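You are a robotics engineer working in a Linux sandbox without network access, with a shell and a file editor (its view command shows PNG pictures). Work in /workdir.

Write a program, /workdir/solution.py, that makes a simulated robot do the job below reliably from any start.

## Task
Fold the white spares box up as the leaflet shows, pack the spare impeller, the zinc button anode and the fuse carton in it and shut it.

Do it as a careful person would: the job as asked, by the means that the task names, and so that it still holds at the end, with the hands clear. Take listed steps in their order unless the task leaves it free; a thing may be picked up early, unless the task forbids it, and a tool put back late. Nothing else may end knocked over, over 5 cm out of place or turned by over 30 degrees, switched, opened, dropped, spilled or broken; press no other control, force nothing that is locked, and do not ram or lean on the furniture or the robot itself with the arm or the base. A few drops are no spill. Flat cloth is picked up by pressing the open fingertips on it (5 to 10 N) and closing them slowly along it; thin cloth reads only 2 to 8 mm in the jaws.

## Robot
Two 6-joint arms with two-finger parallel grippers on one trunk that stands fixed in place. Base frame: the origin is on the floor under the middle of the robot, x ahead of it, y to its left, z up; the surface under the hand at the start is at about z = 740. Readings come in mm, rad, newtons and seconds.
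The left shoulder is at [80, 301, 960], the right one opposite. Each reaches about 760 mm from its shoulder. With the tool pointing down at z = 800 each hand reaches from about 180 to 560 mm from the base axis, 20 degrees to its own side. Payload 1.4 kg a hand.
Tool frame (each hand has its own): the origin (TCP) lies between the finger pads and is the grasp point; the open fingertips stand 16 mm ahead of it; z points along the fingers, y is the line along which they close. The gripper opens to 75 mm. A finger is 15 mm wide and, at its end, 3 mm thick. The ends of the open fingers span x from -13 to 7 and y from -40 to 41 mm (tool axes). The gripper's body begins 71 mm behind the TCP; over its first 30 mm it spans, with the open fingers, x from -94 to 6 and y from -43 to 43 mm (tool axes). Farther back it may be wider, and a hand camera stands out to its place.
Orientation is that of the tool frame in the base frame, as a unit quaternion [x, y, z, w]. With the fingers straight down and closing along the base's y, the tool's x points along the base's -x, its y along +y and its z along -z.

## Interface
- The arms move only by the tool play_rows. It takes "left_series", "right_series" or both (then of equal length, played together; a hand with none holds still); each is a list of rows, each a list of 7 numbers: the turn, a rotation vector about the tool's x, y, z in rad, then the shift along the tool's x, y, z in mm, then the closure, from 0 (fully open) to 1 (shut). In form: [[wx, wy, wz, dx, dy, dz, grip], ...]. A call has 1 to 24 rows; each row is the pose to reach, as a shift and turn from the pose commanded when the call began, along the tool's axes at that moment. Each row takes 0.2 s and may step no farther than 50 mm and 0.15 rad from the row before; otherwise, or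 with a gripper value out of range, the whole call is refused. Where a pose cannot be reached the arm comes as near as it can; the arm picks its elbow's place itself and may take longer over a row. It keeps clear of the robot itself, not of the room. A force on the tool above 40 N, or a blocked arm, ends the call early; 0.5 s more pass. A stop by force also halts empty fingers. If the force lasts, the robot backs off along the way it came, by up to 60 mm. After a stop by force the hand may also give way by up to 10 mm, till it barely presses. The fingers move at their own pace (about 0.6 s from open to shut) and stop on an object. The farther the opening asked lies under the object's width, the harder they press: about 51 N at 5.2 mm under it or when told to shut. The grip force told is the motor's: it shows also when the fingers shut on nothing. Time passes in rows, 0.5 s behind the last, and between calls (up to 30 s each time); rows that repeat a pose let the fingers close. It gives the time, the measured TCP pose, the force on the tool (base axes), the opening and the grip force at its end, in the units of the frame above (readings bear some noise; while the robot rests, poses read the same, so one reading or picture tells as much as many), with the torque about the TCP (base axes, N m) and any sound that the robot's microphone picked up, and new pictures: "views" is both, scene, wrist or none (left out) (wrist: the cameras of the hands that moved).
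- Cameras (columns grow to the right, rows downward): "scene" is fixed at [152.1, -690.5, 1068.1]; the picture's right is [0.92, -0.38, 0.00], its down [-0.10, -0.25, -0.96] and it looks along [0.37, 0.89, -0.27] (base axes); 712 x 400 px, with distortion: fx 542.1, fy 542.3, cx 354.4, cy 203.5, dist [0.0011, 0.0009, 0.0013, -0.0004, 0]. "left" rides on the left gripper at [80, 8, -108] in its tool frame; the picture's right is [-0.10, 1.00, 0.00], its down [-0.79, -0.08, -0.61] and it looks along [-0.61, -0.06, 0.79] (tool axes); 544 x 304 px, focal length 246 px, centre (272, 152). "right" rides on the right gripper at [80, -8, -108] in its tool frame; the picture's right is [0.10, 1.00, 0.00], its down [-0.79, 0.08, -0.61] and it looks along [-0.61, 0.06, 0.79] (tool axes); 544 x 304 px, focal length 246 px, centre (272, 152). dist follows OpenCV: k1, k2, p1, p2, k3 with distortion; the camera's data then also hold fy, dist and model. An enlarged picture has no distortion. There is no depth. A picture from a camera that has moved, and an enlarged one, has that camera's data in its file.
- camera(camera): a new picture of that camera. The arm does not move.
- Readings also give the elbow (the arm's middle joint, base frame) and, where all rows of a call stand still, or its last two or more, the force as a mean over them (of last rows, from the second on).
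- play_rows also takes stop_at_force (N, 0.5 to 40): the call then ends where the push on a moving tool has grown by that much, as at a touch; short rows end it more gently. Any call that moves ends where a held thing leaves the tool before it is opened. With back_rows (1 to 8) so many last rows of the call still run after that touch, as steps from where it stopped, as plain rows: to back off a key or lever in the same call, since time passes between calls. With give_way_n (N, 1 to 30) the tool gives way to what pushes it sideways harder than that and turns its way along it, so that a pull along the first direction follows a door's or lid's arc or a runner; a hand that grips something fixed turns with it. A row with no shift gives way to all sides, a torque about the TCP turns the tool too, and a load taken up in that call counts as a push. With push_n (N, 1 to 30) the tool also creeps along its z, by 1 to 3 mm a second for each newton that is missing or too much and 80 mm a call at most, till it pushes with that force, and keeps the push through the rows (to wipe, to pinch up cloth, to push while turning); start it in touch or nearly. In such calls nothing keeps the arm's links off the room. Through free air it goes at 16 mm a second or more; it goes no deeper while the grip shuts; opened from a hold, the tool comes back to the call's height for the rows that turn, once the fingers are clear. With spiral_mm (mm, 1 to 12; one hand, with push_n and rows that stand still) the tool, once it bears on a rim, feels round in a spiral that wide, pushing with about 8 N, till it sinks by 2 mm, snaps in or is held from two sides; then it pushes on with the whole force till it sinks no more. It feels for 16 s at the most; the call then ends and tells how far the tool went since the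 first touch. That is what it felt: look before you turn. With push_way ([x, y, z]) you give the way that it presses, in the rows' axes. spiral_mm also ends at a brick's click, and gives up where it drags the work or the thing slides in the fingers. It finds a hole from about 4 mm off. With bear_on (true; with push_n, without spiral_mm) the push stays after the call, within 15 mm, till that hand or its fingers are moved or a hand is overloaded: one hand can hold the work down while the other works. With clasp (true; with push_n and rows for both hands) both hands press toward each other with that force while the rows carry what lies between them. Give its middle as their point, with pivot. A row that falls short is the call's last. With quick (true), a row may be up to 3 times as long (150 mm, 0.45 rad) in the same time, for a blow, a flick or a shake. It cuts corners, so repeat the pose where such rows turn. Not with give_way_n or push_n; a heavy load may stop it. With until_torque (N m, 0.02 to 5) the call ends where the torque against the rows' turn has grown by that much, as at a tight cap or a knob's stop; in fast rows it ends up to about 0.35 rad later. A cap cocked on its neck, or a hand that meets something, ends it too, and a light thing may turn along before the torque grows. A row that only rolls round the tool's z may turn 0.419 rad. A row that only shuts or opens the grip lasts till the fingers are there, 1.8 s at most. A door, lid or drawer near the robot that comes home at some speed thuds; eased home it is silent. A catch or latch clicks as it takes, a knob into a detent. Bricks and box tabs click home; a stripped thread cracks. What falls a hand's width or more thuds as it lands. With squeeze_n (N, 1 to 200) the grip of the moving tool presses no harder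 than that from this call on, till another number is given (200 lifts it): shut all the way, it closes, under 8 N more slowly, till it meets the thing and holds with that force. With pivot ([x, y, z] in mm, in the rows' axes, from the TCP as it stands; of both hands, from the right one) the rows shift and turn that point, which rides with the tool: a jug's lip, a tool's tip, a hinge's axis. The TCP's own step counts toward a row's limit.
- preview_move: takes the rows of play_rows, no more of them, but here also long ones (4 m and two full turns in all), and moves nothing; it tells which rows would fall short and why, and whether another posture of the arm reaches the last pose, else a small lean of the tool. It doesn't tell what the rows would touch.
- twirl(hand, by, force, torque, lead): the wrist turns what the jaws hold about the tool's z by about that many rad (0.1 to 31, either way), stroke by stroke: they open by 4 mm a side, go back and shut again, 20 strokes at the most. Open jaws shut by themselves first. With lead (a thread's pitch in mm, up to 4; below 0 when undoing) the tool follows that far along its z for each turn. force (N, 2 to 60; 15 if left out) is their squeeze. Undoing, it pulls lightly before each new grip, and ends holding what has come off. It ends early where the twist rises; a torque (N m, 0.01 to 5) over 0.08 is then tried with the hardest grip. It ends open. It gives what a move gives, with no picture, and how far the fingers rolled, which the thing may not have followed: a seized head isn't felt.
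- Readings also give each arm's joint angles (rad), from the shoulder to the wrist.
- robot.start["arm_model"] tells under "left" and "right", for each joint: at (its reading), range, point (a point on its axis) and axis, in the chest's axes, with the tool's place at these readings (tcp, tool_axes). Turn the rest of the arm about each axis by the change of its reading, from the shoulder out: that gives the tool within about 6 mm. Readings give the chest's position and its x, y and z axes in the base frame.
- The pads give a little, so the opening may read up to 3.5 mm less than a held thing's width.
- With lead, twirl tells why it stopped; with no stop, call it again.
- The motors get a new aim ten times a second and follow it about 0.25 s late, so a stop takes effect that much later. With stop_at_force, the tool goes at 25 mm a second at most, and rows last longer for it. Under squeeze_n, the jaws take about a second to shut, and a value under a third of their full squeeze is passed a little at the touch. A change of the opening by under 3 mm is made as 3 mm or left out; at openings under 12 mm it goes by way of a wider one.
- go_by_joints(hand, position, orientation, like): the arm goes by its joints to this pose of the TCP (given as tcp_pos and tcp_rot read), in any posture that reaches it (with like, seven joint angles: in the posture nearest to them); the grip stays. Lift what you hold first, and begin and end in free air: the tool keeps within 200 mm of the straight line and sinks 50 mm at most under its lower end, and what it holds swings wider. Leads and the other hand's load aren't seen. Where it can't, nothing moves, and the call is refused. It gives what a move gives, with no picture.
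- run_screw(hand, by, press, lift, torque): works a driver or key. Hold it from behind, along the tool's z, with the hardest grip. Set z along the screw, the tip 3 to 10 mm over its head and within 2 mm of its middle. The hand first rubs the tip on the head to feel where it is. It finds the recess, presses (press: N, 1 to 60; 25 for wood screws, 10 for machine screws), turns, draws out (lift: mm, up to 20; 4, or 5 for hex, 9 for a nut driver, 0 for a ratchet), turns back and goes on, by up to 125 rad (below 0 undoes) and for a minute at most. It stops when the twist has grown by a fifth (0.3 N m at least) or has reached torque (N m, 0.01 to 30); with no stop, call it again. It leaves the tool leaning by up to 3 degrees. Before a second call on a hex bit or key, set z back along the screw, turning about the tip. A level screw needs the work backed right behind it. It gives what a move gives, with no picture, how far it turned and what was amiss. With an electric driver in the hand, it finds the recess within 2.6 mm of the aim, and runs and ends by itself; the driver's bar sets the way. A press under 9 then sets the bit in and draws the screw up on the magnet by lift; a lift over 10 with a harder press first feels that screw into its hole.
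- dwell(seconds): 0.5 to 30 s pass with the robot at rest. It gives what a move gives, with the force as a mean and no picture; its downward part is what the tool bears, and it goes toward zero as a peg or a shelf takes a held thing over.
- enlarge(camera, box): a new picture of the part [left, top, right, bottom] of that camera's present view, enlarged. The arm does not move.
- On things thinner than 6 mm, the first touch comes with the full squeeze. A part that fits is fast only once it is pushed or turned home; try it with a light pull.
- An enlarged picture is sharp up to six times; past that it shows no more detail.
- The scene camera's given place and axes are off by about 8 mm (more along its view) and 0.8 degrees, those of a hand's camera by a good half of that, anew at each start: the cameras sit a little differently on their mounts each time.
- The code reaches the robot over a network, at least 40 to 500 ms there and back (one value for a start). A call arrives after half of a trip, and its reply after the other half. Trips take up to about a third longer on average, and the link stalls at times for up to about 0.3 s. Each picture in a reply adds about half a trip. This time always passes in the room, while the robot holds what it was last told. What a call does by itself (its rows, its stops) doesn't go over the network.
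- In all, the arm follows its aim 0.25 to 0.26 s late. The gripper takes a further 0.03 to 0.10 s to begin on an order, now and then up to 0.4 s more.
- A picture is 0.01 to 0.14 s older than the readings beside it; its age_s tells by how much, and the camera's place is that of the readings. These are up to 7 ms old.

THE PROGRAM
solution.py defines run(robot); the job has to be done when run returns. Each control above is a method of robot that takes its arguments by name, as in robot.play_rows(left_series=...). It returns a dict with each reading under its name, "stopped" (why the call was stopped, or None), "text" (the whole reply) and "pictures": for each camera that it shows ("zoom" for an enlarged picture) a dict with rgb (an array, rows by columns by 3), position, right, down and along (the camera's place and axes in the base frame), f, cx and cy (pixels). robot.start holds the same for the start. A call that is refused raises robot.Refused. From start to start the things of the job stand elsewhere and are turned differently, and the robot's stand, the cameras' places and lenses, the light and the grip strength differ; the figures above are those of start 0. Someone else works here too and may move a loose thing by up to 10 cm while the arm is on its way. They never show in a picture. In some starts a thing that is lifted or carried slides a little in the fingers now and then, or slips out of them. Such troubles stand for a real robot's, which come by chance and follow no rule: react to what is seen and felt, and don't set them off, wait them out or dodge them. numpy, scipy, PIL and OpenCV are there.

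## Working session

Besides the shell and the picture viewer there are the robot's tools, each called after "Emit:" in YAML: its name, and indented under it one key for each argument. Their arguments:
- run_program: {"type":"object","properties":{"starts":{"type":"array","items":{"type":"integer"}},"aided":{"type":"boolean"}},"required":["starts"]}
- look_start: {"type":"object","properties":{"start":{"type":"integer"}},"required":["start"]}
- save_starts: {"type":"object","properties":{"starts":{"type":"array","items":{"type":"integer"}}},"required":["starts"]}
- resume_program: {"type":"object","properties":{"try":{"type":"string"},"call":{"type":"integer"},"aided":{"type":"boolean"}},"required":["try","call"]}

Start 0 reads:
clock: 0.0
left_tcp_pos: [280.2, 320.8, 1006.6]
left_tcp_rot: [0.004, 1.0, 0.002, -0.005]
left_wrist_force: [0.0, 0.5, -0.1]
left_moment: [0.02, 0.0, 0.01]
left_grip_width: 75.0
left_gripper_force: 0.1
left_joint angles: [-0.073, -0.014, 0.0, 1.735, 1.431, 1.576, -0.082]
left_elbow: [76.1, 300.9, 1223.9]
right_tcp_pos: [272.1, 11.4, 952.3]
right_tcp_rot: [-0.002, 1.0, 0.003, -0.001]
right_wrist_force: [0.1, -0.7, 0.7]
right_moment: [0.0, 0.0, 0.0]
right_grip_width: 75.0
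right_gripper_force: 0.0
right_joint angles: [0.881, 0.518, 0.0, 1.281, 1.34, 1.566, 0.876]
right_elbow: [155.9, -184.0, 1189.0]
chest position: [0.0, 0.0, 959.8]
chest axes: [[1.0, 0.0, 0.0], [0.0, 1.0, 0.0], [0.0, 0.0, 1.0]]
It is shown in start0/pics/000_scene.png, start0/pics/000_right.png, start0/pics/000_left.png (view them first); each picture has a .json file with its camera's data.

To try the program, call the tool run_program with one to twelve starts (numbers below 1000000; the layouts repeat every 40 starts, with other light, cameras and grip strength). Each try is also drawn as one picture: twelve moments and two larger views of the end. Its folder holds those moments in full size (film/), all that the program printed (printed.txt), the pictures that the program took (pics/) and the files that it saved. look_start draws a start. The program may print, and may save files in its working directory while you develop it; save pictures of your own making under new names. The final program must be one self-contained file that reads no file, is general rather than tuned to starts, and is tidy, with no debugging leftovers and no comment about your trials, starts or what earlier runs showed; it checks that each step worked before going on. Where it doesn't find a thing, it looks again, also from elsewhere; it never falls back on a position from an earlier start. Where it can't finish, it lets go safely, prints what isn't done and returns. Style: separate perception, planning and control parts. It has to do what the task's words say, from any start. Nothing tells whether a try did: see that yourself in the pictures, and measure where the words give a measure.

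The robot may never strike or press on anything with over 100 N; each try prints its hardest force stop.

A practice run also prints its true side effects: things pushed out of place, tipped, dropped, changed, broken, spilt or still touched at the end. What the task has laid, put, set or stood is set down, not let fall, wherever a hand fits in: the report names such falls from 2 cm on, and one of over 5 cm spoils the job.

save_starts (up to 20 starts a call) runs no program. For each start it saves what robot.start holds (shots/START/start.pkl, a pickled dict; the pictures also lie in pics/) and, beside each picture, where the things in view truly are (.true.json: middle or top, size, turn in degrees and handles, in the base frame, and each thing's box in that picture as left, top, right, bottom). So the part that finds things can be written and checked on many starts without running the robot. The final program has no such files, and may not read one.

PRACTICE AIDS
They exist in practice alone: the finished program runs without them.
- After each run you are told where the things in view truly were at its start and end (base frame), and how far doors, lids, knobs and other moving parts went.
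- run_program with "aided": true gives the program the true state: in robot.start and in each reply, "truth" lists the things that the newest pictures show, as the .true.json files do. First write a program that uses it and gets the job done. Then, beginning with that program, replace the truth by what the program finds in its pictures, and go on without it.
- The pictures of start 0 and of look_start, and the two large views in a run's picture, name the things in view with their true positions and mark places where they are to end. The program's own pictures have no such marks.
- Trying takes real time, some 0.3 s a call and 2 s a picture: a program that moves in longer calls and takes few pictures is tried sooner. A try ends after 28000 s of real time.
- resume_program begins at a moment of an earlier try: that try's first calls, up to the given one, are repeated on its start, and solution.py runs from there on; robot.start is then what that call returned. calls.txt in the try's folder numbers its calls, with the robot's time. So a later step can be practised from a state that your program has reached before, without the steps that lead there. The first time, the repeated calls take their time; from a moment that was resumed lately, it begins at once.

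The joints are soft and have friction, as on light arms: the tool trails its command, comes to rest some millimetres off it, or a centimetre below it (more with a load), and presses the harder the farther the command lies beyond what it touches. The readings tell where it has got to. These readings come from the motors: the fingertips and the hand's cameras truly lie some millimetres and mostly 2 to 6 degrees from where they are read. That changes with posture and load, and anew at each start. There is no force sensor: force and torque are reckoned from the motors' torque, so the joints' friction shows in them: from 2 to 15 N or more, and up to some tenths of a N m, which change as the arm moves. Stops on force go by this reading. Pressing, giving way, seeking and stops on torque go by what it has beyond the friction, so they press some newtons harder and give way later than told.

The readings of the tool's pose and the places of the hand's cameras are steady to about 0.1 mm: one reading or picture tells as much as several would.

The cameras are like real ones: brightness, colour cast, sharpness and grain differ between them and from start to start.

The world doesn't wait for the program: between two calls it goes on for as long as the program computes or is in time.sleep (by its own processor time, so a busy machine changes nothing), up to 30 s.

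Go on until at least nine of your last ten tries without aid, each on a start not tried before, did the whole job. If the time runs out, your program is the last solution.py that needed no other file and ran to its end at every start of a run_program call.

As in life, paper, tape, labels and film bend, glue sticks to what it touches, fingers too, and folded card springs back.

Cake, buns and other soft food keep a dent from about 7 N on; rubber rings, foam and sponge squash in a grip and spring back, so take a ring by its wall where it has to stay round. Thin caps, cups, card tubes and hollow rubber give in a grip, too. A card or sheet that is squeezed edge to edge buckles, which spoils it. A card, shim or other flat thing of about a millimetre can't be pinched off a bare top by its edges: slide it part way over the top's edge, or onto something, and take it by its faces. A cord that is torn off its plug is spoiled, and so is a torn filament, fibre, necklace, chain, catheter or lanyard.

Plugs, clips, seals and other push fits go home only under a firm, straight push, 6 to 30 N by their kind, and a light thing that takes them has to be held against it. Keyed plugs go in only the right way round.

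```bash
cd /workdir; ls -laR . | head -50; nproc; free -g; python3 -c "import numpy, scipy, cv2, PIL; print(numpy.__version__, scipy.__version__, cv2.__version__, PIL.__version__)"; for f in start0/pics/*.json; do echo $f; cat $f; echo; done
```

```text
.:
total 16
drwxr-xr-x  4 agent agent 4096 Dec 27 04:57 .
drwxr-xr-x 22 root  root  4096 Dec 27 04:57 ..
drwxr-xr-x  2 agent agent 4096 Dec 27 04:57 pics
drwxr-xr-x  3 agent agent 4096 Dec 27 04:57 start0

./pics:
total 8
drwxr-xr-x 2 agent agent 4096 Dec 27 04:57 .
drwxr-xr-x 4 agent agent 4096 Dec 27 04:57 ..

./start0:
total 12
drwxr-xr-x 3 agent agent 4096 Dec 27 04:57 .
drwxr-xr-x 4 agent agent 4096 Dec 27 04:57 ..
drwxr-xr-x 2 agent agent 4096 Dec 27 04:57 pics

./start0/pics:
total 876
drwxr-xr-x 2 agent agent   4096 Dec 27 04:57 .
drwxr-xr-x 3 agent agent   4096 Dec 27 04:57 ..
-rw-r--r-- 1 agent agent    197 Jan  1  1970 000_left.json
-rw-r--r-- 1 agent agent 262299 Jan  1  1970 000_left.png
-rw-r--r-- 1 agent agent    193 Jan  1  1970 000_right.json
-rw-r--r-- 1 agent agent 219488 Jan  1  1970 000_right.png
-rw-r--r-- 1 agent agent    273 Jan  1  1970 000_scene.json
-rw-r--r-- 1 agent agent 388921 Jan  1  1970 000_scene.png
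2
               total        used        free      shared  buff/cache   available
Mem:               3           0           3           0           0           3
Swap:              0           0           0
2.3.5 1.16.1 4.12.0 12.3.0
start0/pics/000_left.json
{"position": [200.9, 328.9, 1115.6], "right": [0.1043, 0.9946, 0.0028], "down": [0.7929, -0.0848, 0.6033], "along": [0.6003, -0.0606, -0.7975], "f": 246.4, "cx": 272.0, "cy": 152.0, "age_s": 0.022}
start0/pics/000_right.json
{"position": [192.5, 3.0, 1060.0], "right": [-0.1034, 0.9946, 0.0048], "down": [0.7881, 0.0789, 0.6105], "along": [0.6068, 0.0668, -0.792], "f": 246.4, "cx": 272.0, "cy": 152.0, "age_s": 0.037}
start0/pics/000_scene.json
{"position": [152.1, -690.5, 1068.1], "right": [0.924, -0.3823, 0.0], "down": [-0.1022, -0.247, -0.9636], "along": [0.3684, 0.8904, -0.2673], "f": 542.1, "cx": 354.4, "cy": 203.5, "fy": 542.3, "dist": [0.0011, 0.0009, 0.0013, -0.0004, 0], "model": "radial", "age_s": 0.038}
```

View /workdir/start0/pics/000_scene.png

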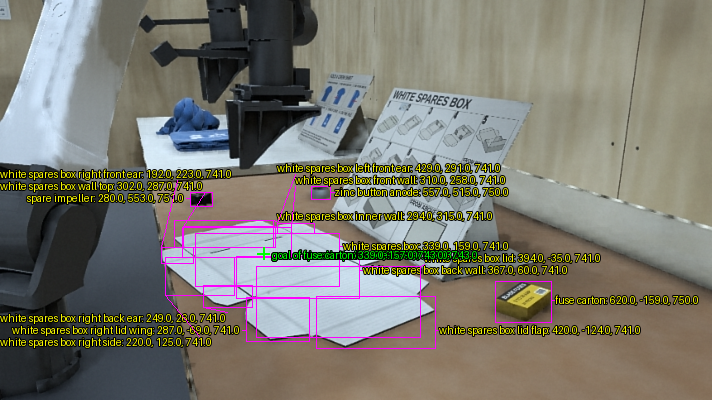

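View /workdir/start0/pics/000_right.png

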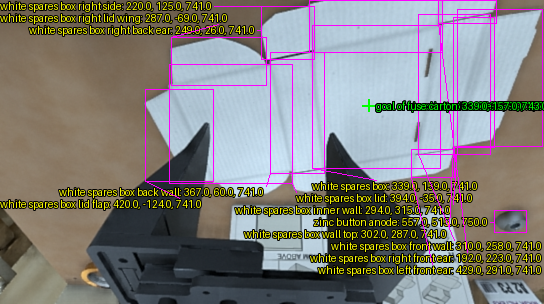

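View /workdir/start0/pics/000_left.png

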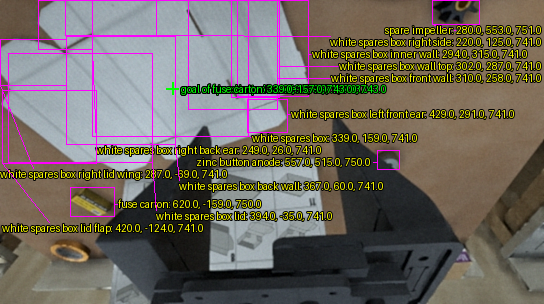

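Emit:
save_starts:
  starts: [0,1,2,3,4,5,6,7,8,9,10,11,12,13,14,15,16,17,18,19]

```text
shots/0: start.pkl, pics/000_scene.true.json, pics/000_right.true.json, pics/000_left.true.json
shots/1: start.pkl, pics/000_scene.true.json, pics/000_right.true.json, pics/000_left.true.json
shots/2: start.pkl, pics/000_scene.true.json, pics/000_right.true.json, pics/000_left.true.json
shots/3: start.pkl, pics/000_scene.true.json, pics/000_right.true.json, pics/000_left.true.json
shots/4: start.pkl, pics/000_scene.true.json, pics/000_right.true.json, pics/000_left.true.json
shots/5: start.pkl, pics/000_scene.true.json, pics/000_right.true.json, pics/000_left.true.json
shots/6: start.pkl, pics/000_scene.true.json, pics/000_right.true.json, pics/000_left.true.json
shots/7: start.pkl, pics/000_scene.true.json, pics/000_right.true.json, pics/000_left.true.json
shots/8: start.pkl, pics/000_scene.true.json, pics/000_right.true.json, pics/000_left.true.json
shots/9: start.pkl, pics/000_scene.true.json, pics/000_right.true.json, pics/000_left.true.json
shots/10: start.pkl, pics/000_scene.true.json, pics/000_right.true.json, pics/000_left.true.json
shots/11: start.pkl, pics/000_scene.true.json, pics/000_right.true.json, pics/000_left.true.json
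shots/12: start.pkl, pics/000_scene.true.json, pics/000_right.true.json, pics/000_left.true.json
shots/13: start.pkl, pics/000_scene.true.json, pics/000_right.true.json, pics/000_left.true.json
shots/14: start.pkl, pics/000_scene.true.json, pics/000_right.true.json, pics/000_left.true.json
shots/15: start.pkl, pics/000_scene.true.json, pics/000_right.true.json, pics/000_left.true.json
shots/16: start.pkl, pics/000_scene.true.json, pics/000_right.true.json, pics/000_left.true.json
shots/17: start.pkl, pics/000_scene.true.json, pics/000_right.true.json, pics/000_left.true.json
shots/18: start.pkl, pics/000_scene.true.json, pics/000_right.true.json, pics/000_left.true.json
shots/19: start.pkl, pics/000_scene.true.json, pics/000_right.true.json, pics/000_left.true.json
```

Emit:
save_starts:
  starts: [20,21,22,23,24,25,26,27,28,29,30,31,32,33,34,35,36,37,38,39]

```text
shots/20: start.pkl, pics/000_scene.true.json, pics/000_right.true.json, pics/000_left.true.json
shots/21: start.pkl, pics/000_scene.true.json, pics/000_right.true.json, pics/000_left.true.json
shots/22: start.pkl, pics/000_scene.true.json, pics/000_right.true.json, pics/000_left.true.json
shots/23: start.pkl, pics/000_scene.true.json, pics/000_right.true.json, pics/000_left.true.json
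shots/24: start.pkl, pics/000_scene.true.json, pics/000_right.true.json, pics/000_left.true.json
shots/25: start.pkl, pics/000_scene.true.json, pics/000_right.true.json, pics/000_left.true.json
shots/26: start.pkl, pics/000_scene.true.json, pics/000_right.true.json, pics/000_left.true.json
shots/27: start.pkl, pics/000_scene.true.json, pics/000_right.true.json, pics/000_left.true.json
shots/28: start.pkl, pics/000_scene.true.json, pics/000_right.true.json, pics/000_left.true.json
shots/29: start.pkl, pics/000_scene.true.json, pics/000_right.true.json, pics/000_left.true.json
shots/30: start.pkl, pics/000_scene.true.json, pics/000_right.true.json, pics/000_left.true.json
shots/31: start.pkl, pics/000_scene.true.json, pics/000_right.true.json, pics/000_left.true.json
shots/32: start.pkl, pics/000_scene.true.json, pics/000_right.true.json, pics/000_left.true.json
shots/33: start.pkl, pics/000_scene.true.json, pics/000_right.true.json, pics/000_left.true.json
shots/34: start.pkl, pics/000_scene.true.json, pics/000_right.true.json, pics/000_left.true.json
shots/35: start.pkl, pics/000_scene.true.json, pics/000_right.true.json, pics/000_left.true.json
shots/36: start.pkl, pics/000_scene.true.json, pics/000_right.true.json, pics/000_left.true.json
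shots/37: start.pkl, pics/000_scene.true.json, pics/000_right.true.json, pics/000_left.true.json
shots/38: start.pkl, pics/000_scene.true.json, pics/000_right.true.json, pics/000_left.true.json
shots/39: start.pkl, pics/000_scene.true.json, pics/000_right.true.json, pics/000_left.true.json
```

```bash
cd /workdir; ls -R shots/0; for f in shots/0/pics/*.true.json; do echo $f; python3 -c "
import json,sys
d=json.load(open('$f'))
if isinstance(d,dict):
    for k,v in d.items(): print(k,v)
else:
    for v in d: print(v)
"; done; python3 -c "
import pickle
d=pickle.load(open('shots/0/start.pkl','rb'))
for k,v in d.items():
    if k!='pictures': print(k,':',v)
for k,v in d['pictures'].items(): print(k,{a:(b if a!='rgb' else b.shape) for a,b in v.items()})
"
```

```text
shots/0:
pics
start.pkl

shots/0/pics:
000_left.json
000_left.png
000_left.true.json
000_right.json
000_right.png
000_right.true.json
000_scene.json
000_scene.png
000_scene.true.json
shots/0/pics/000_left.true.json
time_s 0.0
things [{'name': 'white spares box', 'centre': [339.0, 159.0, 741.0], 'size': [193.0, 153.0, 3.0], 'yaw': -164.0, 'tilt': 0, 'foot_top_z': [740.0, 743.0], 'box': [92, 0, 248, 136]}, {'name': 'spare impeller', 'centre': [280.0, 553.0, 751.0], 'size': [51.0, 51.0, 22.0], 'yaw': 15.0, 'tilt': 0, 'foot_top_z': [740.0, 762.0], 'box': [432, 0, 479, 24]}, {'name': 'white spares box inside', 'top': [339.0, 157.0, 743.0], 'size': [166.0, 116.0], 'yaw': -164.0}, {'name': 'zinc button anode', 'centre': [557.0, 515.0, 750.0], 'size': [48.0, 48.0, 20.0], 'yaw': -74.0, 'tilt': 0, 'foot_top_z': [740.0, 760.0], 'box': [377, 150, 399, 169]}, {'name': 'fuse carton', 'centre': [620.0, -159.0, 750.0], 'size': [75.0, 45.0, 20.0], 'yaw': 25.0, 'tilt': 0, 'foot_top_z': [740.0, 760.0], 'box': [70, 187, 114, 216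]}, {'name': 'white spares box right back ear', 'centre': [249.0, 26.0, 741.0], 'handles': [[259.0, 6.0, 741.0]], 'moves': 'turns', 'axis': [-0.96, -0.28, 0.0], 'pivot': [240.0, 54.0, 741.0], 'now': 0.0, 'shut_open': [90.0, 0.0], 'box': [38, 0, 92, 49]}, {'name': 'white spares box right lid wing', 'centre': [287.0, -69.0, 741.0], 'handles': [[275.0, -85.0, 741.0]], 'moves': 'turns', 'axis': [-0.28, 0.96, 0.0], 'pivot': [306.0, -60.0, 741.0], 'now': 0.0, 'shut_open': [90.0, 0.0], 'box': [0, 39, 66, 85]}, {'name': 'white spares box back wall', 'centre': [367.0, 60.0, 741.0], 'moves': 'turns', 'axis': [-0.96, -0.28, 0.0], 'pivot': [360.0, 85.0, 741.0], 'now': -0.0, 'shut_open': [90.0, 0.0], 'box': [66, 36, 175, 144]}, {'name': 'white spares box right side', 'centre': [220.0, 125.0, 741.0], 'moves': 'turns', 'axis': [-0.28, 0.96, 0.0], 'pivot': [246.0, 132.0, 741.0], 'now': 0.0, 'shut_open': [90.0, 0.0], 'box': [65, 0, 156, 35]}, {'name': 'white spares box lid', 'centre': [394.0, -35.0, 741.0], 'moves': 'turns', 'axis': [-0.96, -0.28, 0.0], 'pivot': [374.0, 34.0, 741.0], 'now': 0.0, 'shut_open': [90.0, 0.0], 'box': [8, 53, 152, 162]}, {'name': 'white spares box inner wall', 'centre': [294.0, 315.0, 741.0], 'handles': [[289.0, 333.0, 741.0]], 'moves': 'turns', 'axis': [0.96, 0.28, 0.0], 'pivot': [301.0, 290.0, 741.0], 'now': -0.0, 'shut_open': [90.0, 0.0], 'box': [237, 0, 308, 96]}, {'name': 'white spares box wall top', 'centre': [302.0, 287.0, 741.0], 'moves': 'turns', 'axis': [0.96, 0.28, 0.0], 'pivot': [303.0, 283.0, 741.0], 'now': -0.0, 'shut_open': [90.0, 0.0], 'box': [231, 0, 279, 97]}, {'name': 'white spares box front wall', 'centre': [310.0, 258.0, 741.0], 'moves': 'turns', 'axis': [0.96, 0.28, 0.0], 'pivot': [318.0, 232.0, 741.0], 'now': -0.0, 'shut_open': [90.0, 0.0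], 'box': [188, 0, 277, 109]}, {'name': 'white spares box lid flap', 'centre': [420.0, -124.0, 741.0], 'handles': [[424.0, -139.0, 741.0]], 'moves': 'turns', 'axis': [-0.96, -0.28, 0.0], 'pivot': [414.0, -103.0, 741.0], 'now': 0.0, 'shut_open': [90.0, 0.0], 'box': [2, 90, 96, 163]}, {'name': 'white spares box right front ear', 'centre': [192.0, 223.0, 741.0], 'handles': [[190.0, 246.0, 741.0]], 'moves': 'turns', 'axis': [0.96, 0.28, 0.0], 'pivot': [200.0, 195.0, 741.0], 'now': -0.0, 'shut_open': [90.0, 0.0]}, {'name': 'white spares box left front ear', 'centre': [429.0, 291.0, 741.0], 'handles': [[412.0, 310.0, 741.0]], 'moves': 'turns', 'axis': [0.96, 0.28, 0.0], 'pivot': [437.0, 263.0, 741.0], 'now': -0.0, 'shut_open': [90.0, 0.0], 'box': [247, 99, 287, 132]}]
shots/0/pics/000_right.true.json
time_s 0.0
things [{'name': 'white spares box', 'centre': [339.0, 159.0, 741.0], 'size': [193.0, 153.0, 3.0], 'yaw': -164.0, 'tilt': 0, 'foot_top_z': [740.0, 743.0], 'box': [312, 25, 440, 168]}, {'name': 'spare impeller', 'centre': [280.0, 553.0, 751.0], 'size': [51.0, 51.0, 22.0], 'yaw': 15.0, 'tilt': 0, 'foot_top_z': [740.0, 762.0]}, {'name': 'white spares box inside', 'top': [339.0, 157.0, 743.0], 'size': [166.0, 116.0], 'yaw': -164.0}, {'name': 'zinc button anode', 'centre': [557.0, 515.0, 750.0], 'size': [48.0, 48.0, 20.0], 'yaw': -74.0, 'tilt': 0, 'foot_top_z': [740.0, 760.0], 'box': [494, 210, 526, 232]}, {'name': 'fuse carton', 'centre': [620.0, -159.0, 750.0], 'size': [75.0, 45.0, 20.0], 'yaw': 25.0, 'tilt': 0, 'foot_top_z': [740.0, 760.0]}, {'name': 'white spares box right back ear', 'centre': [249.0, 26.0, 741.0], 'handles': [[259.0, 6.0, 741.0]], 'moves': 'turns', 'axis': [-0.96, -0.28, 0.0], 'pivot': [240.0, 54.0, 741.0], 'now': 0.0, 'shut_open': [90.0, 0.0], 'box': [261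, 6, 314, 59]}, {'name': 'white spares box right lid wing', 'centre': [287.0, -69.0, 741.0], 'handles': [[275.0, -85.0, 741.0]], 'moves': 'turns', 'axis': [-0.28, 0.96, 0.0], 'pivot': [306.0, -60.0, 741.0], 'now': 0.0, 'shut_open': [90.0, 0.0], 'box': [171, 37, 266, 85]}, {'name': 'white spares box back wall', 'centre': [367.0, 60.0, 741.0], 'moves': 'turns', 'axis': [-0.96, -0.28, 0.0], 'pivot': [360.0, 85.0, 741.0], 'now': -0.0, 'shut_open': [90.0, 0.0], 'box': [270, 52, 324, 173]}, {'name': 'white spares box right side', 'centre': [220.0, 125.0, 741.0], 'moves': 'turns', 'axis': [-0.28, 0.96, 0.0], 'pivot': [246.0, 132.0, 741.0], 'now': 0.0, 'shut_open': [90.0, 0.0], 'box': [309, 0, 442, 52]}, {'name': 'white spares box lid', 'centre': [394.0, -35.0, 741.0], 'moves': 'turns', 'axis': [-0.96, -0.28, 0.0], 'pivot': [374.0, 34.0, 741.0], 'now': 0.0, 'shut_open': [90.0, 0.0], 'box': [169, 64, 292, 183]}, {'name': 'white spares box inner wall', 'centre': [294.0, 315.0, 741.0], 'handles': [[289.0, 333.0, 741.0]], 'moves': 'turns', 'axis': [0.96, 0.28, 0.0], 'pivot': [301.0, 290.0, 741.0], 'now': -0.0, 'shut_open': [90.0, 0.0], 'box': [457, 9, 542, 146]}, {'name': 'white spares box wall top', 'centre': [302.0, 287.0, 741.0], 'moves': 'turns', 'axis': [0.96, 0.28, 0.0], 'pivot': [303.0, 283.0, 741.0], 'now': -0.0, 'shut_open': [90.0, 0.0], 'box': [453, 17, 494, 147]}, {'name': 'white spares box front wall', 'centre': [310.0, 258.0, 741.0], 'moves': 'turns', 'axis': [0.96, 0.28, 0.0], 'pivot': [318.0, 232.0, 741.0], 'now': -0.0, 'shut_open': [90.0, 0.0], 'box': [418, 14, 490, 154]}, {'name': 'white spares box lid flap', 'centre': [420.0, -124.0, 741.0], 'handles': [[424.0, -139.0, 741.0]], 'moves': 'turns', 'axis': [-0.96, -0.28, 0.0], 'pivot': [414.0, -103.0, 741.0], 'now': 0.0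, 'shut_open': [90.0, 0.0], 'box': [145, 89, 213, 181]}, {'name': 'white spares box right front ear', 'centre': [192.0, 223.0, 741.0], 'handles': [[190.0, 246.0, 741.0]], 'moves': 'turns', 'axis': [0.96, 0.28, 0.0], 'pivot': [200.0, 195.0, 741.0], 'now': -0.0, 'shut_open': [90.0, 0.0], 'box': [438, 0, 496, 23]}, {'name': 'white spares box left front ear', 'centre': [429.0, 291.0, 741.0], 'handles': [[412.0, 310.0, 741.0]], 'moves': 'turns', 'axis': [0.96, 0.28, 0.0], 'pivot': [437.0, 263.0, 741.0], 'now': -0.0, 'shut_open': [90.0, 0.0], 'box': [411, 149, 454, 177]}]
shots/0/pics/000_scene.true.json
time_s 0.0
things [{'name': 'white spares box', 'centre': [339.0, 159.0, 741.0], 'size': [193.0, 153.0, 3.0], 'yaw': -164.0, 'tilt': 0, 'foot_top_z': [740.0, 743.0], 'box': [195, 233, 339, 286]}, {'name': 'spare impeller', 'centre': [280.0, 553.0, 751.0], 'size': [51.0, 51.0, 22.0], 'yaw': 15.0, 'tilt': 0, 'foot_top_z': [740.0, 762.0], 'box': [190, 192, 212, 206]}, {'name': 'white spares box inside', 'top': [339.0, 157.0, 743.0], 'size': [166.0, 116.0], 'yaw': -164.0}, {'name': 'zinc button anode', 'centre': [557.0, 515.0, 750.0], 'size': [48.0, 48.0, 20.0], 'yaw': -74.0, 'tilt': 0, 'foot_top_z': [740.0, 760.0], 'box': [311, 186, 330, 199]}, {'name': 'fuse carton', 'centre': [620.0, -159.0, 750.0], 'size': [75.0, 45.0, 20.0], 'yaw': 25.0, 'tilt': 0, 'foot_top_z': [740.0, 760.0], 'box': [495, 281, 551, 322]}, {'name': 'white spares box right back ear', 'centre': [249.0, 26.0, 741.0], 'handles': [[259.0, 6.0, 741.0]], 'moves': 'turns', 'axis': [-0.96, -0.28, 0.0], 'pivot': [240.0, 54.0, 741.0], 'now': 0.0, 'shut_open': [90.0, 0.0], 'box': [203, 285, 252, 307]}, {'name': 'white spares box right lid wing', 'centre': [287.0, -69.0, 741.0], 'handles': [[275.0, -85.0, 741.0]], 'moves':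 'turns', 'axis': [-0.28, 0.96, 0.0], 'pivot': [306.0, -60.0, 741.0], 'now': 0.0, 'shut_open': [90.0, 0.0], 'box': [246, 297, 309, 341]}, {'name': 'white spares box back wall', 'centre': [367.0, 60.0, 741.0], 'moves': 'turns', 'axis': [-0.96, -0.28, 0.0], 'pivot': [360.0, 85.0, 741.0], 'now': -0.0, 'shut_open': [90.0, 0.0], 'box': [236, 256, 359, 298]}, {'name': 'white spares box right side', 'centre': [220.0, 125.0, 741.0], 'moves': 'turns', 'axis': [-0.28, 0.96, 0.0], 'pivot': [246.0, 132.0, 741.0], 'now': 0.0, 'shut_open': [90.0, 0.0], 'box': [165, 257, 234, 295]}, {'name': 'white spares box lid', 'centre': [394.0, -35.0, 741.0], 'moves': 'turns', 'axis': [-0.96, -0.28, 0.0], 'pivot': [374.0, 34.0, 741.0], 'now': 0.0, 'shut_open': [90.0, 0.0], 'box': [256, 266, 420, 337]}, {'name': 'white spares box inner wall', 'centre': [294.0, 315.0, 741.0], 'handles': [[289.0, 333.0, 741.0]], 'moves': 'turns', 'axis': [0.96, 0.28, 0.0], 'pivot': [301.0, 290.0, 741.0], 'now': -0.0, 'shut_open': [90.0, 0.0], 'box': [174, 220, 273, 247]}, {'name': 'white spares box wall top', 'centre': [302.0, 287.0, 741.0], 'moves': 'turns', 'axis': [0.96, 0.28, 0.0], 'pivot': [303.0, 283.0, 741.0], 'now': -0.0, 'shut_open': [90.0, 0.0], 'box': [183, 226, 275, 247]}, {'name': 'white spares box front wall', 'centre': [310.0, 258.0, 741.0], 'moves': 'turns', 'axis': [0.96, 0.28, 0.0], 'pivot': [318.0, 232.0, 741.0], 'now': -0.0, 'shut_open': [90.0, 0.0], 'box': [182, 227, 291, 257]}, {'name': 'white spares box lid flap', 'centre': [420.0, -124.0, 741.0], 'handles': [[424.0, -139.0, 741.0]], 'moves': 'turns', 'axis': [-0.96, -0.28, 0.0], 'pivot': [414.0, -103.0, 741.0], 'now': 0.0, 'shut_open': [90.0, 0.0], 'box': [316, 296, 435, 348]}, {'name': 'white spares box right front ear', 'centre': [192.0, 223.0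, 741.0], 'handles': [[190.0, 246.0, 741.0]], 'moves': 'turns', 'axis': [0.96, 0.28, 0.0], 'pivot': [200.0, 195.0, 741.0], 'now': -0.0, 'shut_open': [90.0, 0.0], 'box': [161, 247, 193, 263]}, {'name': 'white spares box left front ear', 'centre': [429.0, 291.0, 741.0], 'handles': [[412.0, 310.0, 741.0]], 'moves': 'turns', 'axis': [0.96, 0.28, 0.0], 'pivot': [437.0, 263.0, 741.0], 'now': -0.0, 'shut_open': [90.0, 0.0], 'box': [277, 223, 314, 233]}]
stopped : None
text : clock: 0.0
left_tcp_pos: [280.2, 320.8, 1006.6]
left_tcp_rot: [0.004, 1.0, 0.002, -0.005]
left_wrist_force: [0.0, 0.5, -0.1]
left_moment: [0.02, 0.0, 0.01]
left_grip_width: 75.0
left_gripper_force: 0.1
left_joint angles: [-0.073, -0.014, 0.0, 1.735, 1.431, 1.576, -0.082]
left_elbow: [76.1, 300.9, 1223.9]
right_tcp_pos: [272.1, 11.4, 952.3]
right_tcp_rot: [-0.002, 1.0, 0.003, -0.001]
right_wrist_force: [0.1, -0.7, 0.7]
right_moment: [0.0, 0.0, 0.0]
right_grip_width: 75.0
right_gripper_force: 0.0
right_joint angles: [0.881, 0.518, 0.0, 1.281, 1.34, 1.566, 0.876]
right_elbow: [155.9, -184.0, 1189.0]
chest position: [0.0, 0.0, 959.8]
chest axes: [[1.0, 0.0, 0.0], [0.0, 1.0, 0.0], [0.0, 0.0, 1.0]]
clock : 0.0
left_tcp_pos : [280.2, 320.8, 1006.6]
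left_tcp_rot : [0.004, 1.0, 0.002, -0.005]
left_wrist_force : [0.0, 0.5, -0.1]
left_moment : [0.02, 0.0, 0.01]
left_grip_width : 75.0
left_gripper_force : 0.1
left_joint angles : [-0.073, -0.014, 0.0, 1.735, 1.431, 1.576, -0.082]
left_elbow : [76.1, 300.9, 1223.9]
right_tcp_pos : [272.1, 11.4, 952.3]
right_tcp_rot : [-0.002, 1.0, 0.003, -0.001]
right_wrist_force : [0.1, -0.7, 0.7]
right_moment : [0.0, 0.0, 0.0]
right_grip_width : 75.0
right_gripper_force : 0.0
right_joint angles : [0.881, 0.518, 0.0, 1.281, 1.34, 1.566, 0.876]
right_elbow : [155.9, -184.0, 1189.0]
chest position : [0.0, 0.0, 959.8]
chest axes : [[1.0, 0.0, 0.0], [0.0, 1.0, 0.0], [0.0, 0.0, 1.0]]
arm_model : {'left': {'at': [-0.07418, -0.01379, 0.0, 1.73503, 1.43065, 1.57551, -0.08273], 'range': [[-2.58309, 3.01942], [-1.53589, 2.05949], [0.0, 0.0], [0.03491, 3.05433], [-1.53589, 1.53589], [0.03491, 3.10669], [-2.05949, 2.05949]], 'point': [[60.0, 300.0, -40.9], [79.9, 301.5, 0.0], [79.9, 301.5, 0.0], [76.3, 301.2, 264.0], [326.9, 319.8, 286.6], [365.5, 322.7, 212.2], [325.7, 319.9, 177.3]], 'axis': [[0.0, 0.0, -1.0], [-0.0741, 0.9973, 0.0], [0.0, 0.0, 0.0], [-0.0741, 0.9973, 0.0], [-0.0741, 0.9973, 0.0], [0.9972, 0.0741, -0.0104], [0.0107, -0.0039, 0.9999]], 'slides': [False, False, False, False, False, False, False], 'tcp': [280.3, 320.8, 46.7], 'tool_axes': [[-0.9999, 0.0086, 0.0107], [0.0086, 1.0, 0.0038], [-0.0107, 0.0039, -0.9999]]}, 'right': {'at': [0.88069, 0.51801, 0.0, 1.28055, 1.34111, 1.56591, 0.8765], 'range': [[-2.58309, 3.01942], [-1.53589, 2.05949], [0.0, 0.0], [0.03491, 3.05433], [-1.53589, 1.53589], [0.03491, 3.10669], [-2.05949, 2.05949]], 'point': [[60.0, -300.0, -40.9], [72.7, -284.6, 0.0], [72.7, -284.6, 0.0], [155.9, -183.8, 229.4], [316.5, 10.7, 232.5], [341.8, 41.3, 158.6], [316.5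, 11.0, 123.2]], 'axis': [[0.0, 0.0, 1.0], [-0.7711, 0.6367, 0.0], [0.0, 0.0, 0.0], [-0.7711, 0.6367, 0.0], [-0.7711, 0.6367, 0.0], [-0.6367, -0.7711, -0.0019], [-0.0025, 0.0046, -1.0]], 'slides': [False, False, False, False, False, False, False], 'tcp': [272.2, 11.4, -7.7], 'tool_axes': [[-1.0, -0.0042, 0.0025], [-0.0042, 1.0, 0.0046], [-0.0025, 0.0046, -1.0]]}}
scene {'position': array([ 152.1, -690.5, 1068.1]), 'right': array([ 0.924 , -0.3823,  0.    ]), 'down': array([-0.1022, -0.247 , -0.9636]), 'along': array([ 0.3684,  0.8904, -0.2673]), 'f': 542.1, 'cx': 354.4, 'cy': 203.5, 'fy': 542.3, 'dist': array([ 0.0011,  0.0009,  0.0013, -0.0004,  0.    ]), 'model': 'radial', 'age_s': 0.038, 'rgb': (400, 712, 3)}
right {'position': array([ 192.5,    3. , 1060. ]), 'right': array([-0.1034,  0.9946,  0.0048]), 'down': array([0.7881, 0.0789, 0.6105]), 'along': array([ 0.6068,  0.0668, -0.792 ]), 'f': 246.4, 'cx': 272.0, 'cy': 152.0, 'age_s': 0.037, 'rgb': (304, 544, 3)}
left {'position': array([ 200.9,  328.9, 1115.6]), 'right': array([0.1043, 0.9946, 0.0028]), 'down': array([ 0.7929, -0.0848,  0.6033]), 'along': array([ 0.6003, -0.0606, -0.7975]), 'f': 246.4, 'cx': 272.0, 'cy': 152.0, 'age_s': 0.022, 'rgb': (304, 544, 3)}
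```

```bash
cd /workdir; cat > tab.py <<'E'
import json
for s in range(40):
    T={}
    for c in ['scene','left','right']:
        for t in json.load(open(f'shots/{s}/pics/000_{c}.true.json'))['things']: T[t['name']]=t
    b=T['white spares box']
    o=[f"{n}:{t['centre']} {t['size']} y{t['yaw']}" for n,t in T.items() if 'white spares box' not in n]
    print(s,b['centre'],b['size'],b['yaw'],T['white spares box inside']['size'],len(T),' | '.join(o).replace('.0',''))
E
python3 tab.py
python3 -c "
from PIL import Image
im=Image.open('shots/0/pics/000_scene.png').resize((1424,800),Image.LANCZOS); im.save('pics/a.png')
"
```

```text
0 [339.0, 159.0, 741.0] [193.0, 153.0, 3.0] -164.0 [166.0, 116.0] 16 spare impeller:[280, 553, 751] [51, 51, 22] y15 | zinc button anode:[557, 515, 750] [48, 48, 20] y-74 | fuse carton:[620, -159, 750] [75, 45, 20] y25
1 [437.0, 131.0, 741.0] [193.0, 153.0, 3.0] 159.0 [166.0, 116.0] 16 spare impeller:[671, 283, 751] [51, 51, 22] y45 | zinc button anode:[447, 436, 750] [48, 48, 20] y92 | fuse carton:[308, -288, 750] [75, 45, 20] y-90
2 [411.0, 135.0, 741.0] [193.0, 153.0, 3.0] -180.0 [166.0, 116.0] 16 spare impeller:[514, 459, 751] [51, 51, 22] y-167 | zinc button anode:[379, 529, 750] [48, 48, 20] y3 | fuse carton:[383, -322, 750] [75, 45, 20] y122
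3 [453.0, 16.0, 741.0] [193.0, 153.0, 3.0] 28.0 [166.0, 116.0] 16 spare impeller:[489, 472, 751] [51, 51, 22] y-115 | zinc button anode:[648, 288, 750] [48, 48, 20] y3 | fuse carton:[576, -324, 750] [75, 45, 20] y-6
4 [430.0, 92.0, 741.0] [193.0, 153.0, 3.0] 176.0 [166.0, 116.0] 16 spare impeller:[457, 414, 751] [51, 51, 22] y-48 | zinc button anode:[607, 432, 750] [48, 48, 20] y-51 | fuse carton:[347, -310, 750] [75, 45, 20] y28
5 [418.0, 140.0, 741.0] [193.0, 153.0, 3.0] 166.0 [166.0, 116.0] 16 spare impeller:[384, 403, 751] [51, 51, 22] y-117 | zinc button anode:[517, 379, 750] [48, 48, 20] y95 | fuse carton:[569, -293, 750] [75, 45, 20] y22
6 [348.0, 54.0, 741.0] [193.0, 153.0, 3.0] 141.0 [166.0, 116.0] 16 spare impeller:[265, 420, 751] [51, 51, 22] y99 | zinc button anode:[521, 269, 750] [48, 48, 20] y124 | fuse carton:[259, -348, 750] [75, 45, 20] y143
7 [331.0, 147.0, 741.0] [193.0, 153.0, 3.0] 172.0 [166.0, 116.0] 16 spare impeller:[236, 454, 751] [51, 51, 22] y-159 | zinc button anode:[420, 381, 750] [48, 48, 20] y-71 | fuse carton:[283, -278, 750] [75, 45, 20] y-17
8 [462.0, -68.0, 741.0] [193.0, 153.0, 3.0] 49.0 [166.0, 116.0] 16 spare impeller:[495, 400, 751] [51, 51, 22] y98 | zinc button anode:[499, 273, 750] [48, 48, 20] y-99 | fuse carton:[568, -474, 750] [75, 45, 20] y176
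9 [391.0, 144.0, 741.0] [193.0, 153.0, 3.0] 19.0 [166.0, 116.0] 16 spare impeller:[457, 510, 751] [51, 51, 22] y47 | zinc button anode:[359, 543, 750] [48, 48, 20] y-155 | fuse carton:[440, -245, 750] [75, 45, 20] y153
10 [376.0, -18.0, 741.0] [193.0, 153.0, 3.0] 158.0 [166.0, 116.0] 16 spare impeller:[306, 328, 751] [51, 51, 22] y-43 | zinc button anode:[419, 272, 750] [48, 48, 20] y75 | fuse carton:[377, -424, 750] [75, 45, 20] y145
11 [363.0, 138.0, 741.0] [193.0, 153.0, 3.0] 170.0 [166.0, 116.0] 16 spare impeller:[519, 429, 751] [51, 51, 22] y-82 | zinc button anode:[410, 358, 750] [48, 48, 20] y-162 | fuse carton:[384, -401, 750] [75, 45, 20] y-66
12 [394.0, 52.0, 741.0] [193.0, 153.0, 3.0] 178.0 [166.0, 116.0] 16 spare impeller:[368, 318, 751] [51, 51, 22] y151 | zinc button anode:[454, 359, 750] [48, 48, 20] y8 | fuse carton:[525, -412, 750] [75, 45, 20] y80
13 [478.0, 161.0, 741.0] [193.0, 153.0, 3.0] -152.0 [166.0, 116.0] 16 spare impeller:[532, 413, 751] [51, 51, 22] y109 | zinc button anode:[629, 386, 750] [48, 48, 20] y0 | fuse carton:[466, -264, 750] [75, 45, 20] y130
14 [296.0, 214.0, 741.0] [193.0, 153.0, 3.0] 172.0 [166.0, 116.0] 16 spare impeller:[250, 466, 751] [51, 51, 22] y-64 | zinc button anode:[430, 540, 750] [48, 48, 20] y163 | fuse carton:[349, -258, 750] [75, 45, 20] y-70
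15 [313.0, 9.0, 741.0] [193.0, 153.0, 3.0] -2.0 [166.0, 116.0] 16 spare impeller:[251, 411, 751] [51, 51, 22] y81 | zinc button anode:[447, 291, 750] [48, 48, 20] y150 | fuse carton:[347, -368, 750] [75, 45, 20] y78
16 [413.0, 152.0, 741.0] [193.0, 153.0, 3.0] -32.0 [166.0, 116.0] 16 spare impeller:[325, 523, 751] [51, 51, 22] y-25 | zinc button anode:[309, 388, 750] [48, 48, 20] y-6 | fuse carton:[310, -167, 750] [75, 45, 20] y-163
17 [470.0, -36.0, 741.0] [193.0, 153.0, 3.0] 10.0 [166.0, 116.0] 16 spare impeller:[540, 396, 751] [51, 51, 22] y43 | zinc button anode:[323, 343, 750] [48, 48, 20] y35 | fuse carton:[426, -374, 750] [75, 45, 20] y99
18 [362.0, 74.0, 741.0] [193.0, 153.0, 3.0] -154.0 [166.0, 116.0] 16 spare impeller:[548, 431, 751] [51, 51, 22] y5 | zinc button anode:[349, 401, 750] [48, 48, 20] y-58 | fuse carton:[312, -291, 750] [75, 45, 20] y34
19 [328.0, 103.0, 741.0] [193.0, 153.0, 3.0] 168.0 [166.0, 116.0] 16 spare impeller:[658, 338, 751] [51, 51, 22] y78 | zinc button anode:[344, 357, 750] [48, 48, 20] y-93 | fuse carton:[332, -306, 750] [75, 45, 20] y179
20 [339.0, 166.0, 741.0] [193.0, 153.0, 3.0] 178.0 [166.0, 116.0] 16 spare impeller:[489, 546, 751] [51, 51, 22] y-40 | zinc button anode:[224, 421, 750] [48, 48, 20] y175 | fuse carton:[431, -268, 750] [75, 45, 20] y-171
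21 [504.0, 66.0, 741.0] [193.0, 153.0, 3.0] 32.0 [166.0, 116.0] 16 spare impeller:[639, 418, 751] [51, 51, 22] y-24 | zinc button anode:[415, 491, 750] [48, 48, 20] y-110 | fuse carton:[616, -345, 750] [75, 45, 20] y159
22 [470.0, -96.0, 741.0] [193.0, 153.0, 3.0] -12.0 [166.0, 116.0] 16 spare impeller:[378, 263, 751] [51, 51, 22] y-176 | zinc button anode:[573, 279, 750] [48, 48, 20] y-85 | fuse carton:[457, -420, 750] [75, 45, 20] y143
23 [527.0, 37.0, 741.0] [193.0, 153.0, 3.0] 157.0 [166.0, 116.0] 16 spare impeller:[525, 357, 751] [51, 51, 22] y-77 | zinc button anode:[721, 238, 750] [48, 48, 20] y-2 | fuse carton:[510, -398, 750] [75, 45, 20] y57
24 [506.0, 249.0, 741.0] [193.0, 153.0, 3.0] 159.0 [166.0, 116.0] 16 spare impeller:[529, 576, 751] [51, 51, 22] y9 | zinc button anode:[667, 449, 750] [48, 48, 20] y61 | fuse carton:[597, -87, 750] [75, 45, 20] y-154
25 [406.0, 219.0, 741.0] [193.0, 153.0, 3.0] -169.0 [166.0, 116.0] 16 spare impeller:[317, 478, 751] [51, 51, 22] y135 | zinc button anode:[456, 499, 750] [48, 48, 20] y-137 | fuse carton:[408, -232, 750] [75, 45, 20] y104
26 [457.0, 136.0, 741.0] [193.0, 153.0, 3.0] -156.0 [166.0, 116.0] 16 spare impeller:[646, 432, 751] [51, 51, 22] y-143 | zinc button anode:[412, 430, 750] [48, 48, 20] y-24 | fuse carton:[348, -158, 750] [75, 45, 20] y151
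27 [395.0, 159.0, 741.0] [193.0, 153.0, 3.0] 172.0 [166.0, 116.0] 16 spare impeller:[533, 408, 751] [51, 51, 22] y21 | zinc button anode:[434, 401, 750] [48, 48, 20] y-89 | fuse carton:[305, -253, 750] [75, 45, 20] y48
28 [290.0, 12.0, 741.0] [193.0, 153.0, 3.0] -158.0 [166.0, 116.0] 16 spare impeller:[341, 291, 751] [51, 51, 22] y-137 | fuse carton:[307, -373, 750] [75, 45, 20] y71
29 [294.0, -216.0, 741.0] [193.0, 153.0, 3.0] -55.0 [166.0, 116.0] 16 spare impeller:[310, 36, 751] [51, 51, 22] y-51 | zinc button anode:[572, -13, 750] [48, 48, 20] y-95
30 [421.0, 84.0, 741.0] [193.0, 153.0, 3.0] -165.0 [166.0, 116.0] 16 spare impeller:[551, 377, 751] [51, 51, 22] y107 | zinc button anode:[309, 287, 750] [48, 48, 20] y75 | fuse carton:[573, -365, 750] [75, 45, 20] y155
31 [327.0, 205.0, 741.0] [193.0, 153.0, 3.0] 166.0 [166.0, 116.0] 16 spare impeller:[289, 479, 751] [51, 51, 22] y30 | zinc button anode:[372, 413, 750] [48, 48, 20] y-89 | fuse carton:[383, -241, 750] [75, 45, 20] y134
32 [339.0, 78.0, 741.0] [193.0, 153.0, 3.0] -146.0 [166.0, 116.0] 16 spare impeller:[330, 428, 751] [51, 51, 22] y-97 | zinc button anode:[533, 167, 750] [48, 48, 20] y-131 | fuse carton:[398, -443, 750] [75, 45, 20] y-22
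33 [422.0, 195.0, 741.0] [193.0, 153.0, 3.0] 176.0 [166.0, 116.0] 16 spare impeller:[339, 499, 751] [51, 51, 22] y-95 | zinc button anode:[663, 465, 750] [48, 48, 20] y50 | fuse carton:[398, -371, 750] [75, 45, 20] y124
34 [480.0, 103.0, 741.0] [193.0, 153.0, 3.0] 157.0 [166.0, 116.0] 16 spare impeller:[503, 462, 751] [51, 51, 22] y-174 | zinc button anode:[541, 367, 750] [48, 48, 20] y-130 | fuse carton:[597, -127, 750] [75, 45, 20] y11
35 [354.0, 55.0, 741.0] [193.0, 153.0, 3.0] -178.0 [166.0, 116.0] 16 spare impeller:[314, 360, 751] [51, 51, 22] y137 | zinc button anode:[408, 293, 750] [48, 48, 20] y128 | fuse carton:[422, -425, 750] [75, 45, 20] y141
36 [462.0, -2.0, 741.0] [193.0, 153.0, 3.0] 49.0 [166.0, 116.0] 16 spare impeller:[576, 391, 751] [51, 51, 22] y114 | zinc button anode:[364, 328, 750] [48, 48, 20] y77 | fuse carton:[590, -257, 750] [75, 45, 20] y29
37 [454.0, -30.0, 741.0] [193.0, 153.0, 3.0] -143.0 [166.0, 116.0] 16 spare impeller:[611, 333, 751] [51, 51, 22] y112 | zinc button anode:[618, 234, 750] [48, 48, 20] y-72 | fuse carton:[448, -363, 750] [75, 45, 20] y-159
38 [479.0, 147.0, 741.0] [193.0, 153.0, 3.0] -166.0 [166.0, 116.0] 16 spare impeller:[325, 467, 751] [51, 51, 22] y86 | zinc button anode:[538, 502, 750] [48, 48, 20] y51 | fuse carton:[466, -329, 750] [75, 45, 20] y-126
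39 [453.0, 8.0, 741.0] [193.0, 153.0, 3.0] 154.0 [166.0, 116.0] 16 spare impeller:[296, 331, 751] [51, 51, 22] y16 | zinc button anode:[295, 214, 750] [48, 48, 20] y-43 | fuse carton:[413, -381, 750] [75, 45, 20] y-17
```

View /workdir/pics/a.png

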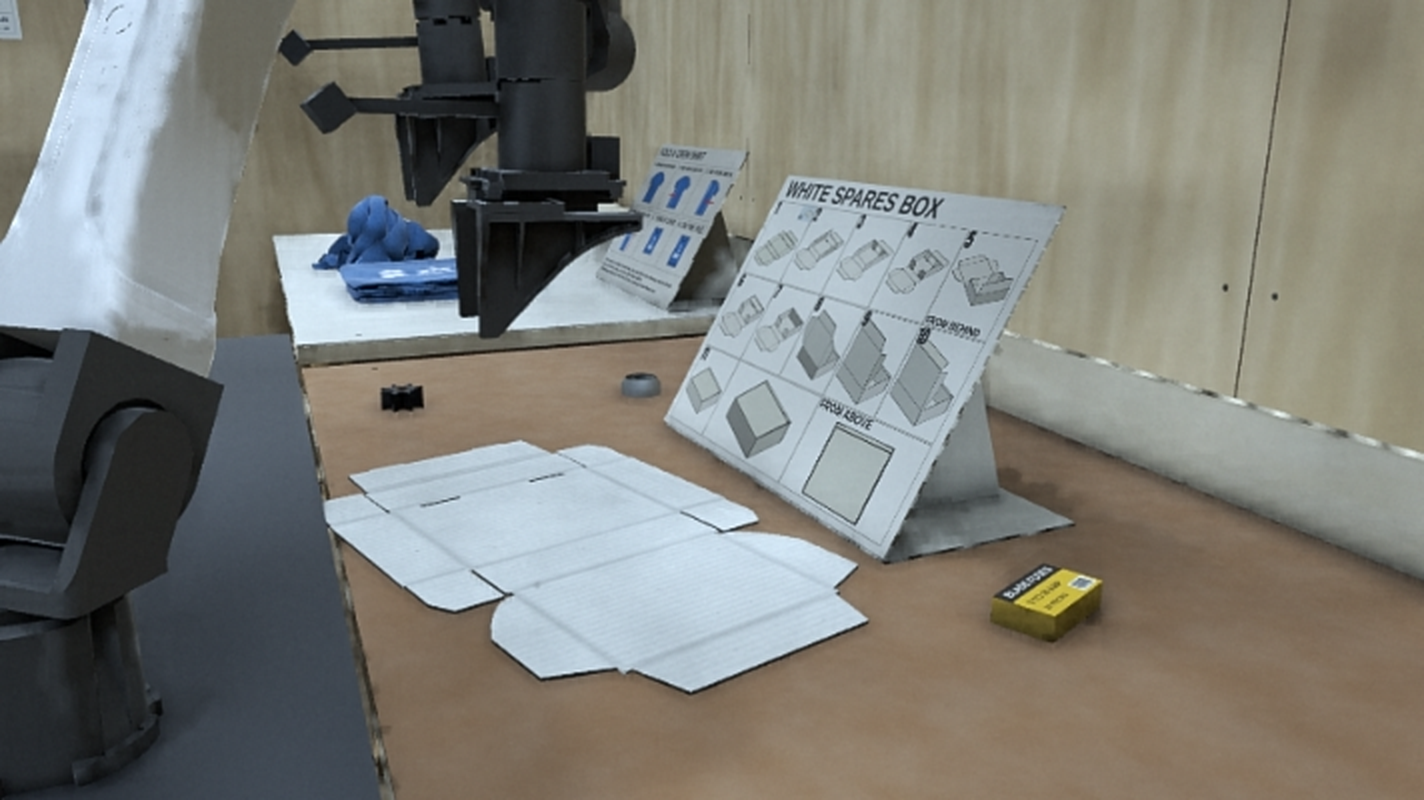

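```bash
cd /workdir; cat > mont.py <<'E'
import sys
from PIL import Image, ImageDraw
def mont(files,out,cols,w=None,labels=None):
    ims=[Image.open(f).convert('RGB') if isinstance(f,str) else Image.fromarray(f) for f in files]
    if w: ims=[i.resize((w,int(i.height*w/i.width)),Image.LANCZOS) for i in ims]
    W=max(i.width for i in ims);H=max(i.height for i in ims)
    rows=(len(ims)+cols-1)//cols
    M=Image.new('RGB',(W*cols,H*rows))
    for k,i in enumerate(ims):
        M.paste(i,((k%cols)*W,(k//cols)*H))
        lab=labels[k] if labels else (files[k][-28:] if isinstance(files[k],str) else str(k))
        d=ImageDraw.Draw(M); d.rectangle([(k%cols)*W,(k//cols)*H,(k%cols)*W+6*len(str(lab))+4,(k//cols)*H+12],fill=(0,0,0)); d.text(((k%cols)*W+2,(k//cols)*H),str(lab),fill=(255,255,0))
    M.save(out)
if __name__=='__main__':
    mont(sys.argv[4:],sys.argv[1],int(sys.argv[2]),int(sys.argv[3]) or None)
E
python3 mont.py pics/m1.png 3 600 $(for i in 1 2 3 6 8 9 13 15 16 22 24 29; do echo shots/$i/pics/000_scene.png; done)
cat > solution.py <<'E'
import numpy as np
def run(robot):
    r=robot.enlarge(camera='scene',box=[325,80,545,290])
    print(r['text'])
    for b in ([360,85,450,145],[440,95,530,165],[345,135,435,200],[400,145,500,220],[330,170,460,270]):
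        r=robot.enlarge(camera='scene',box=b)
    print([a for a in dir(robot)])
E
```

```text
(no output)
```

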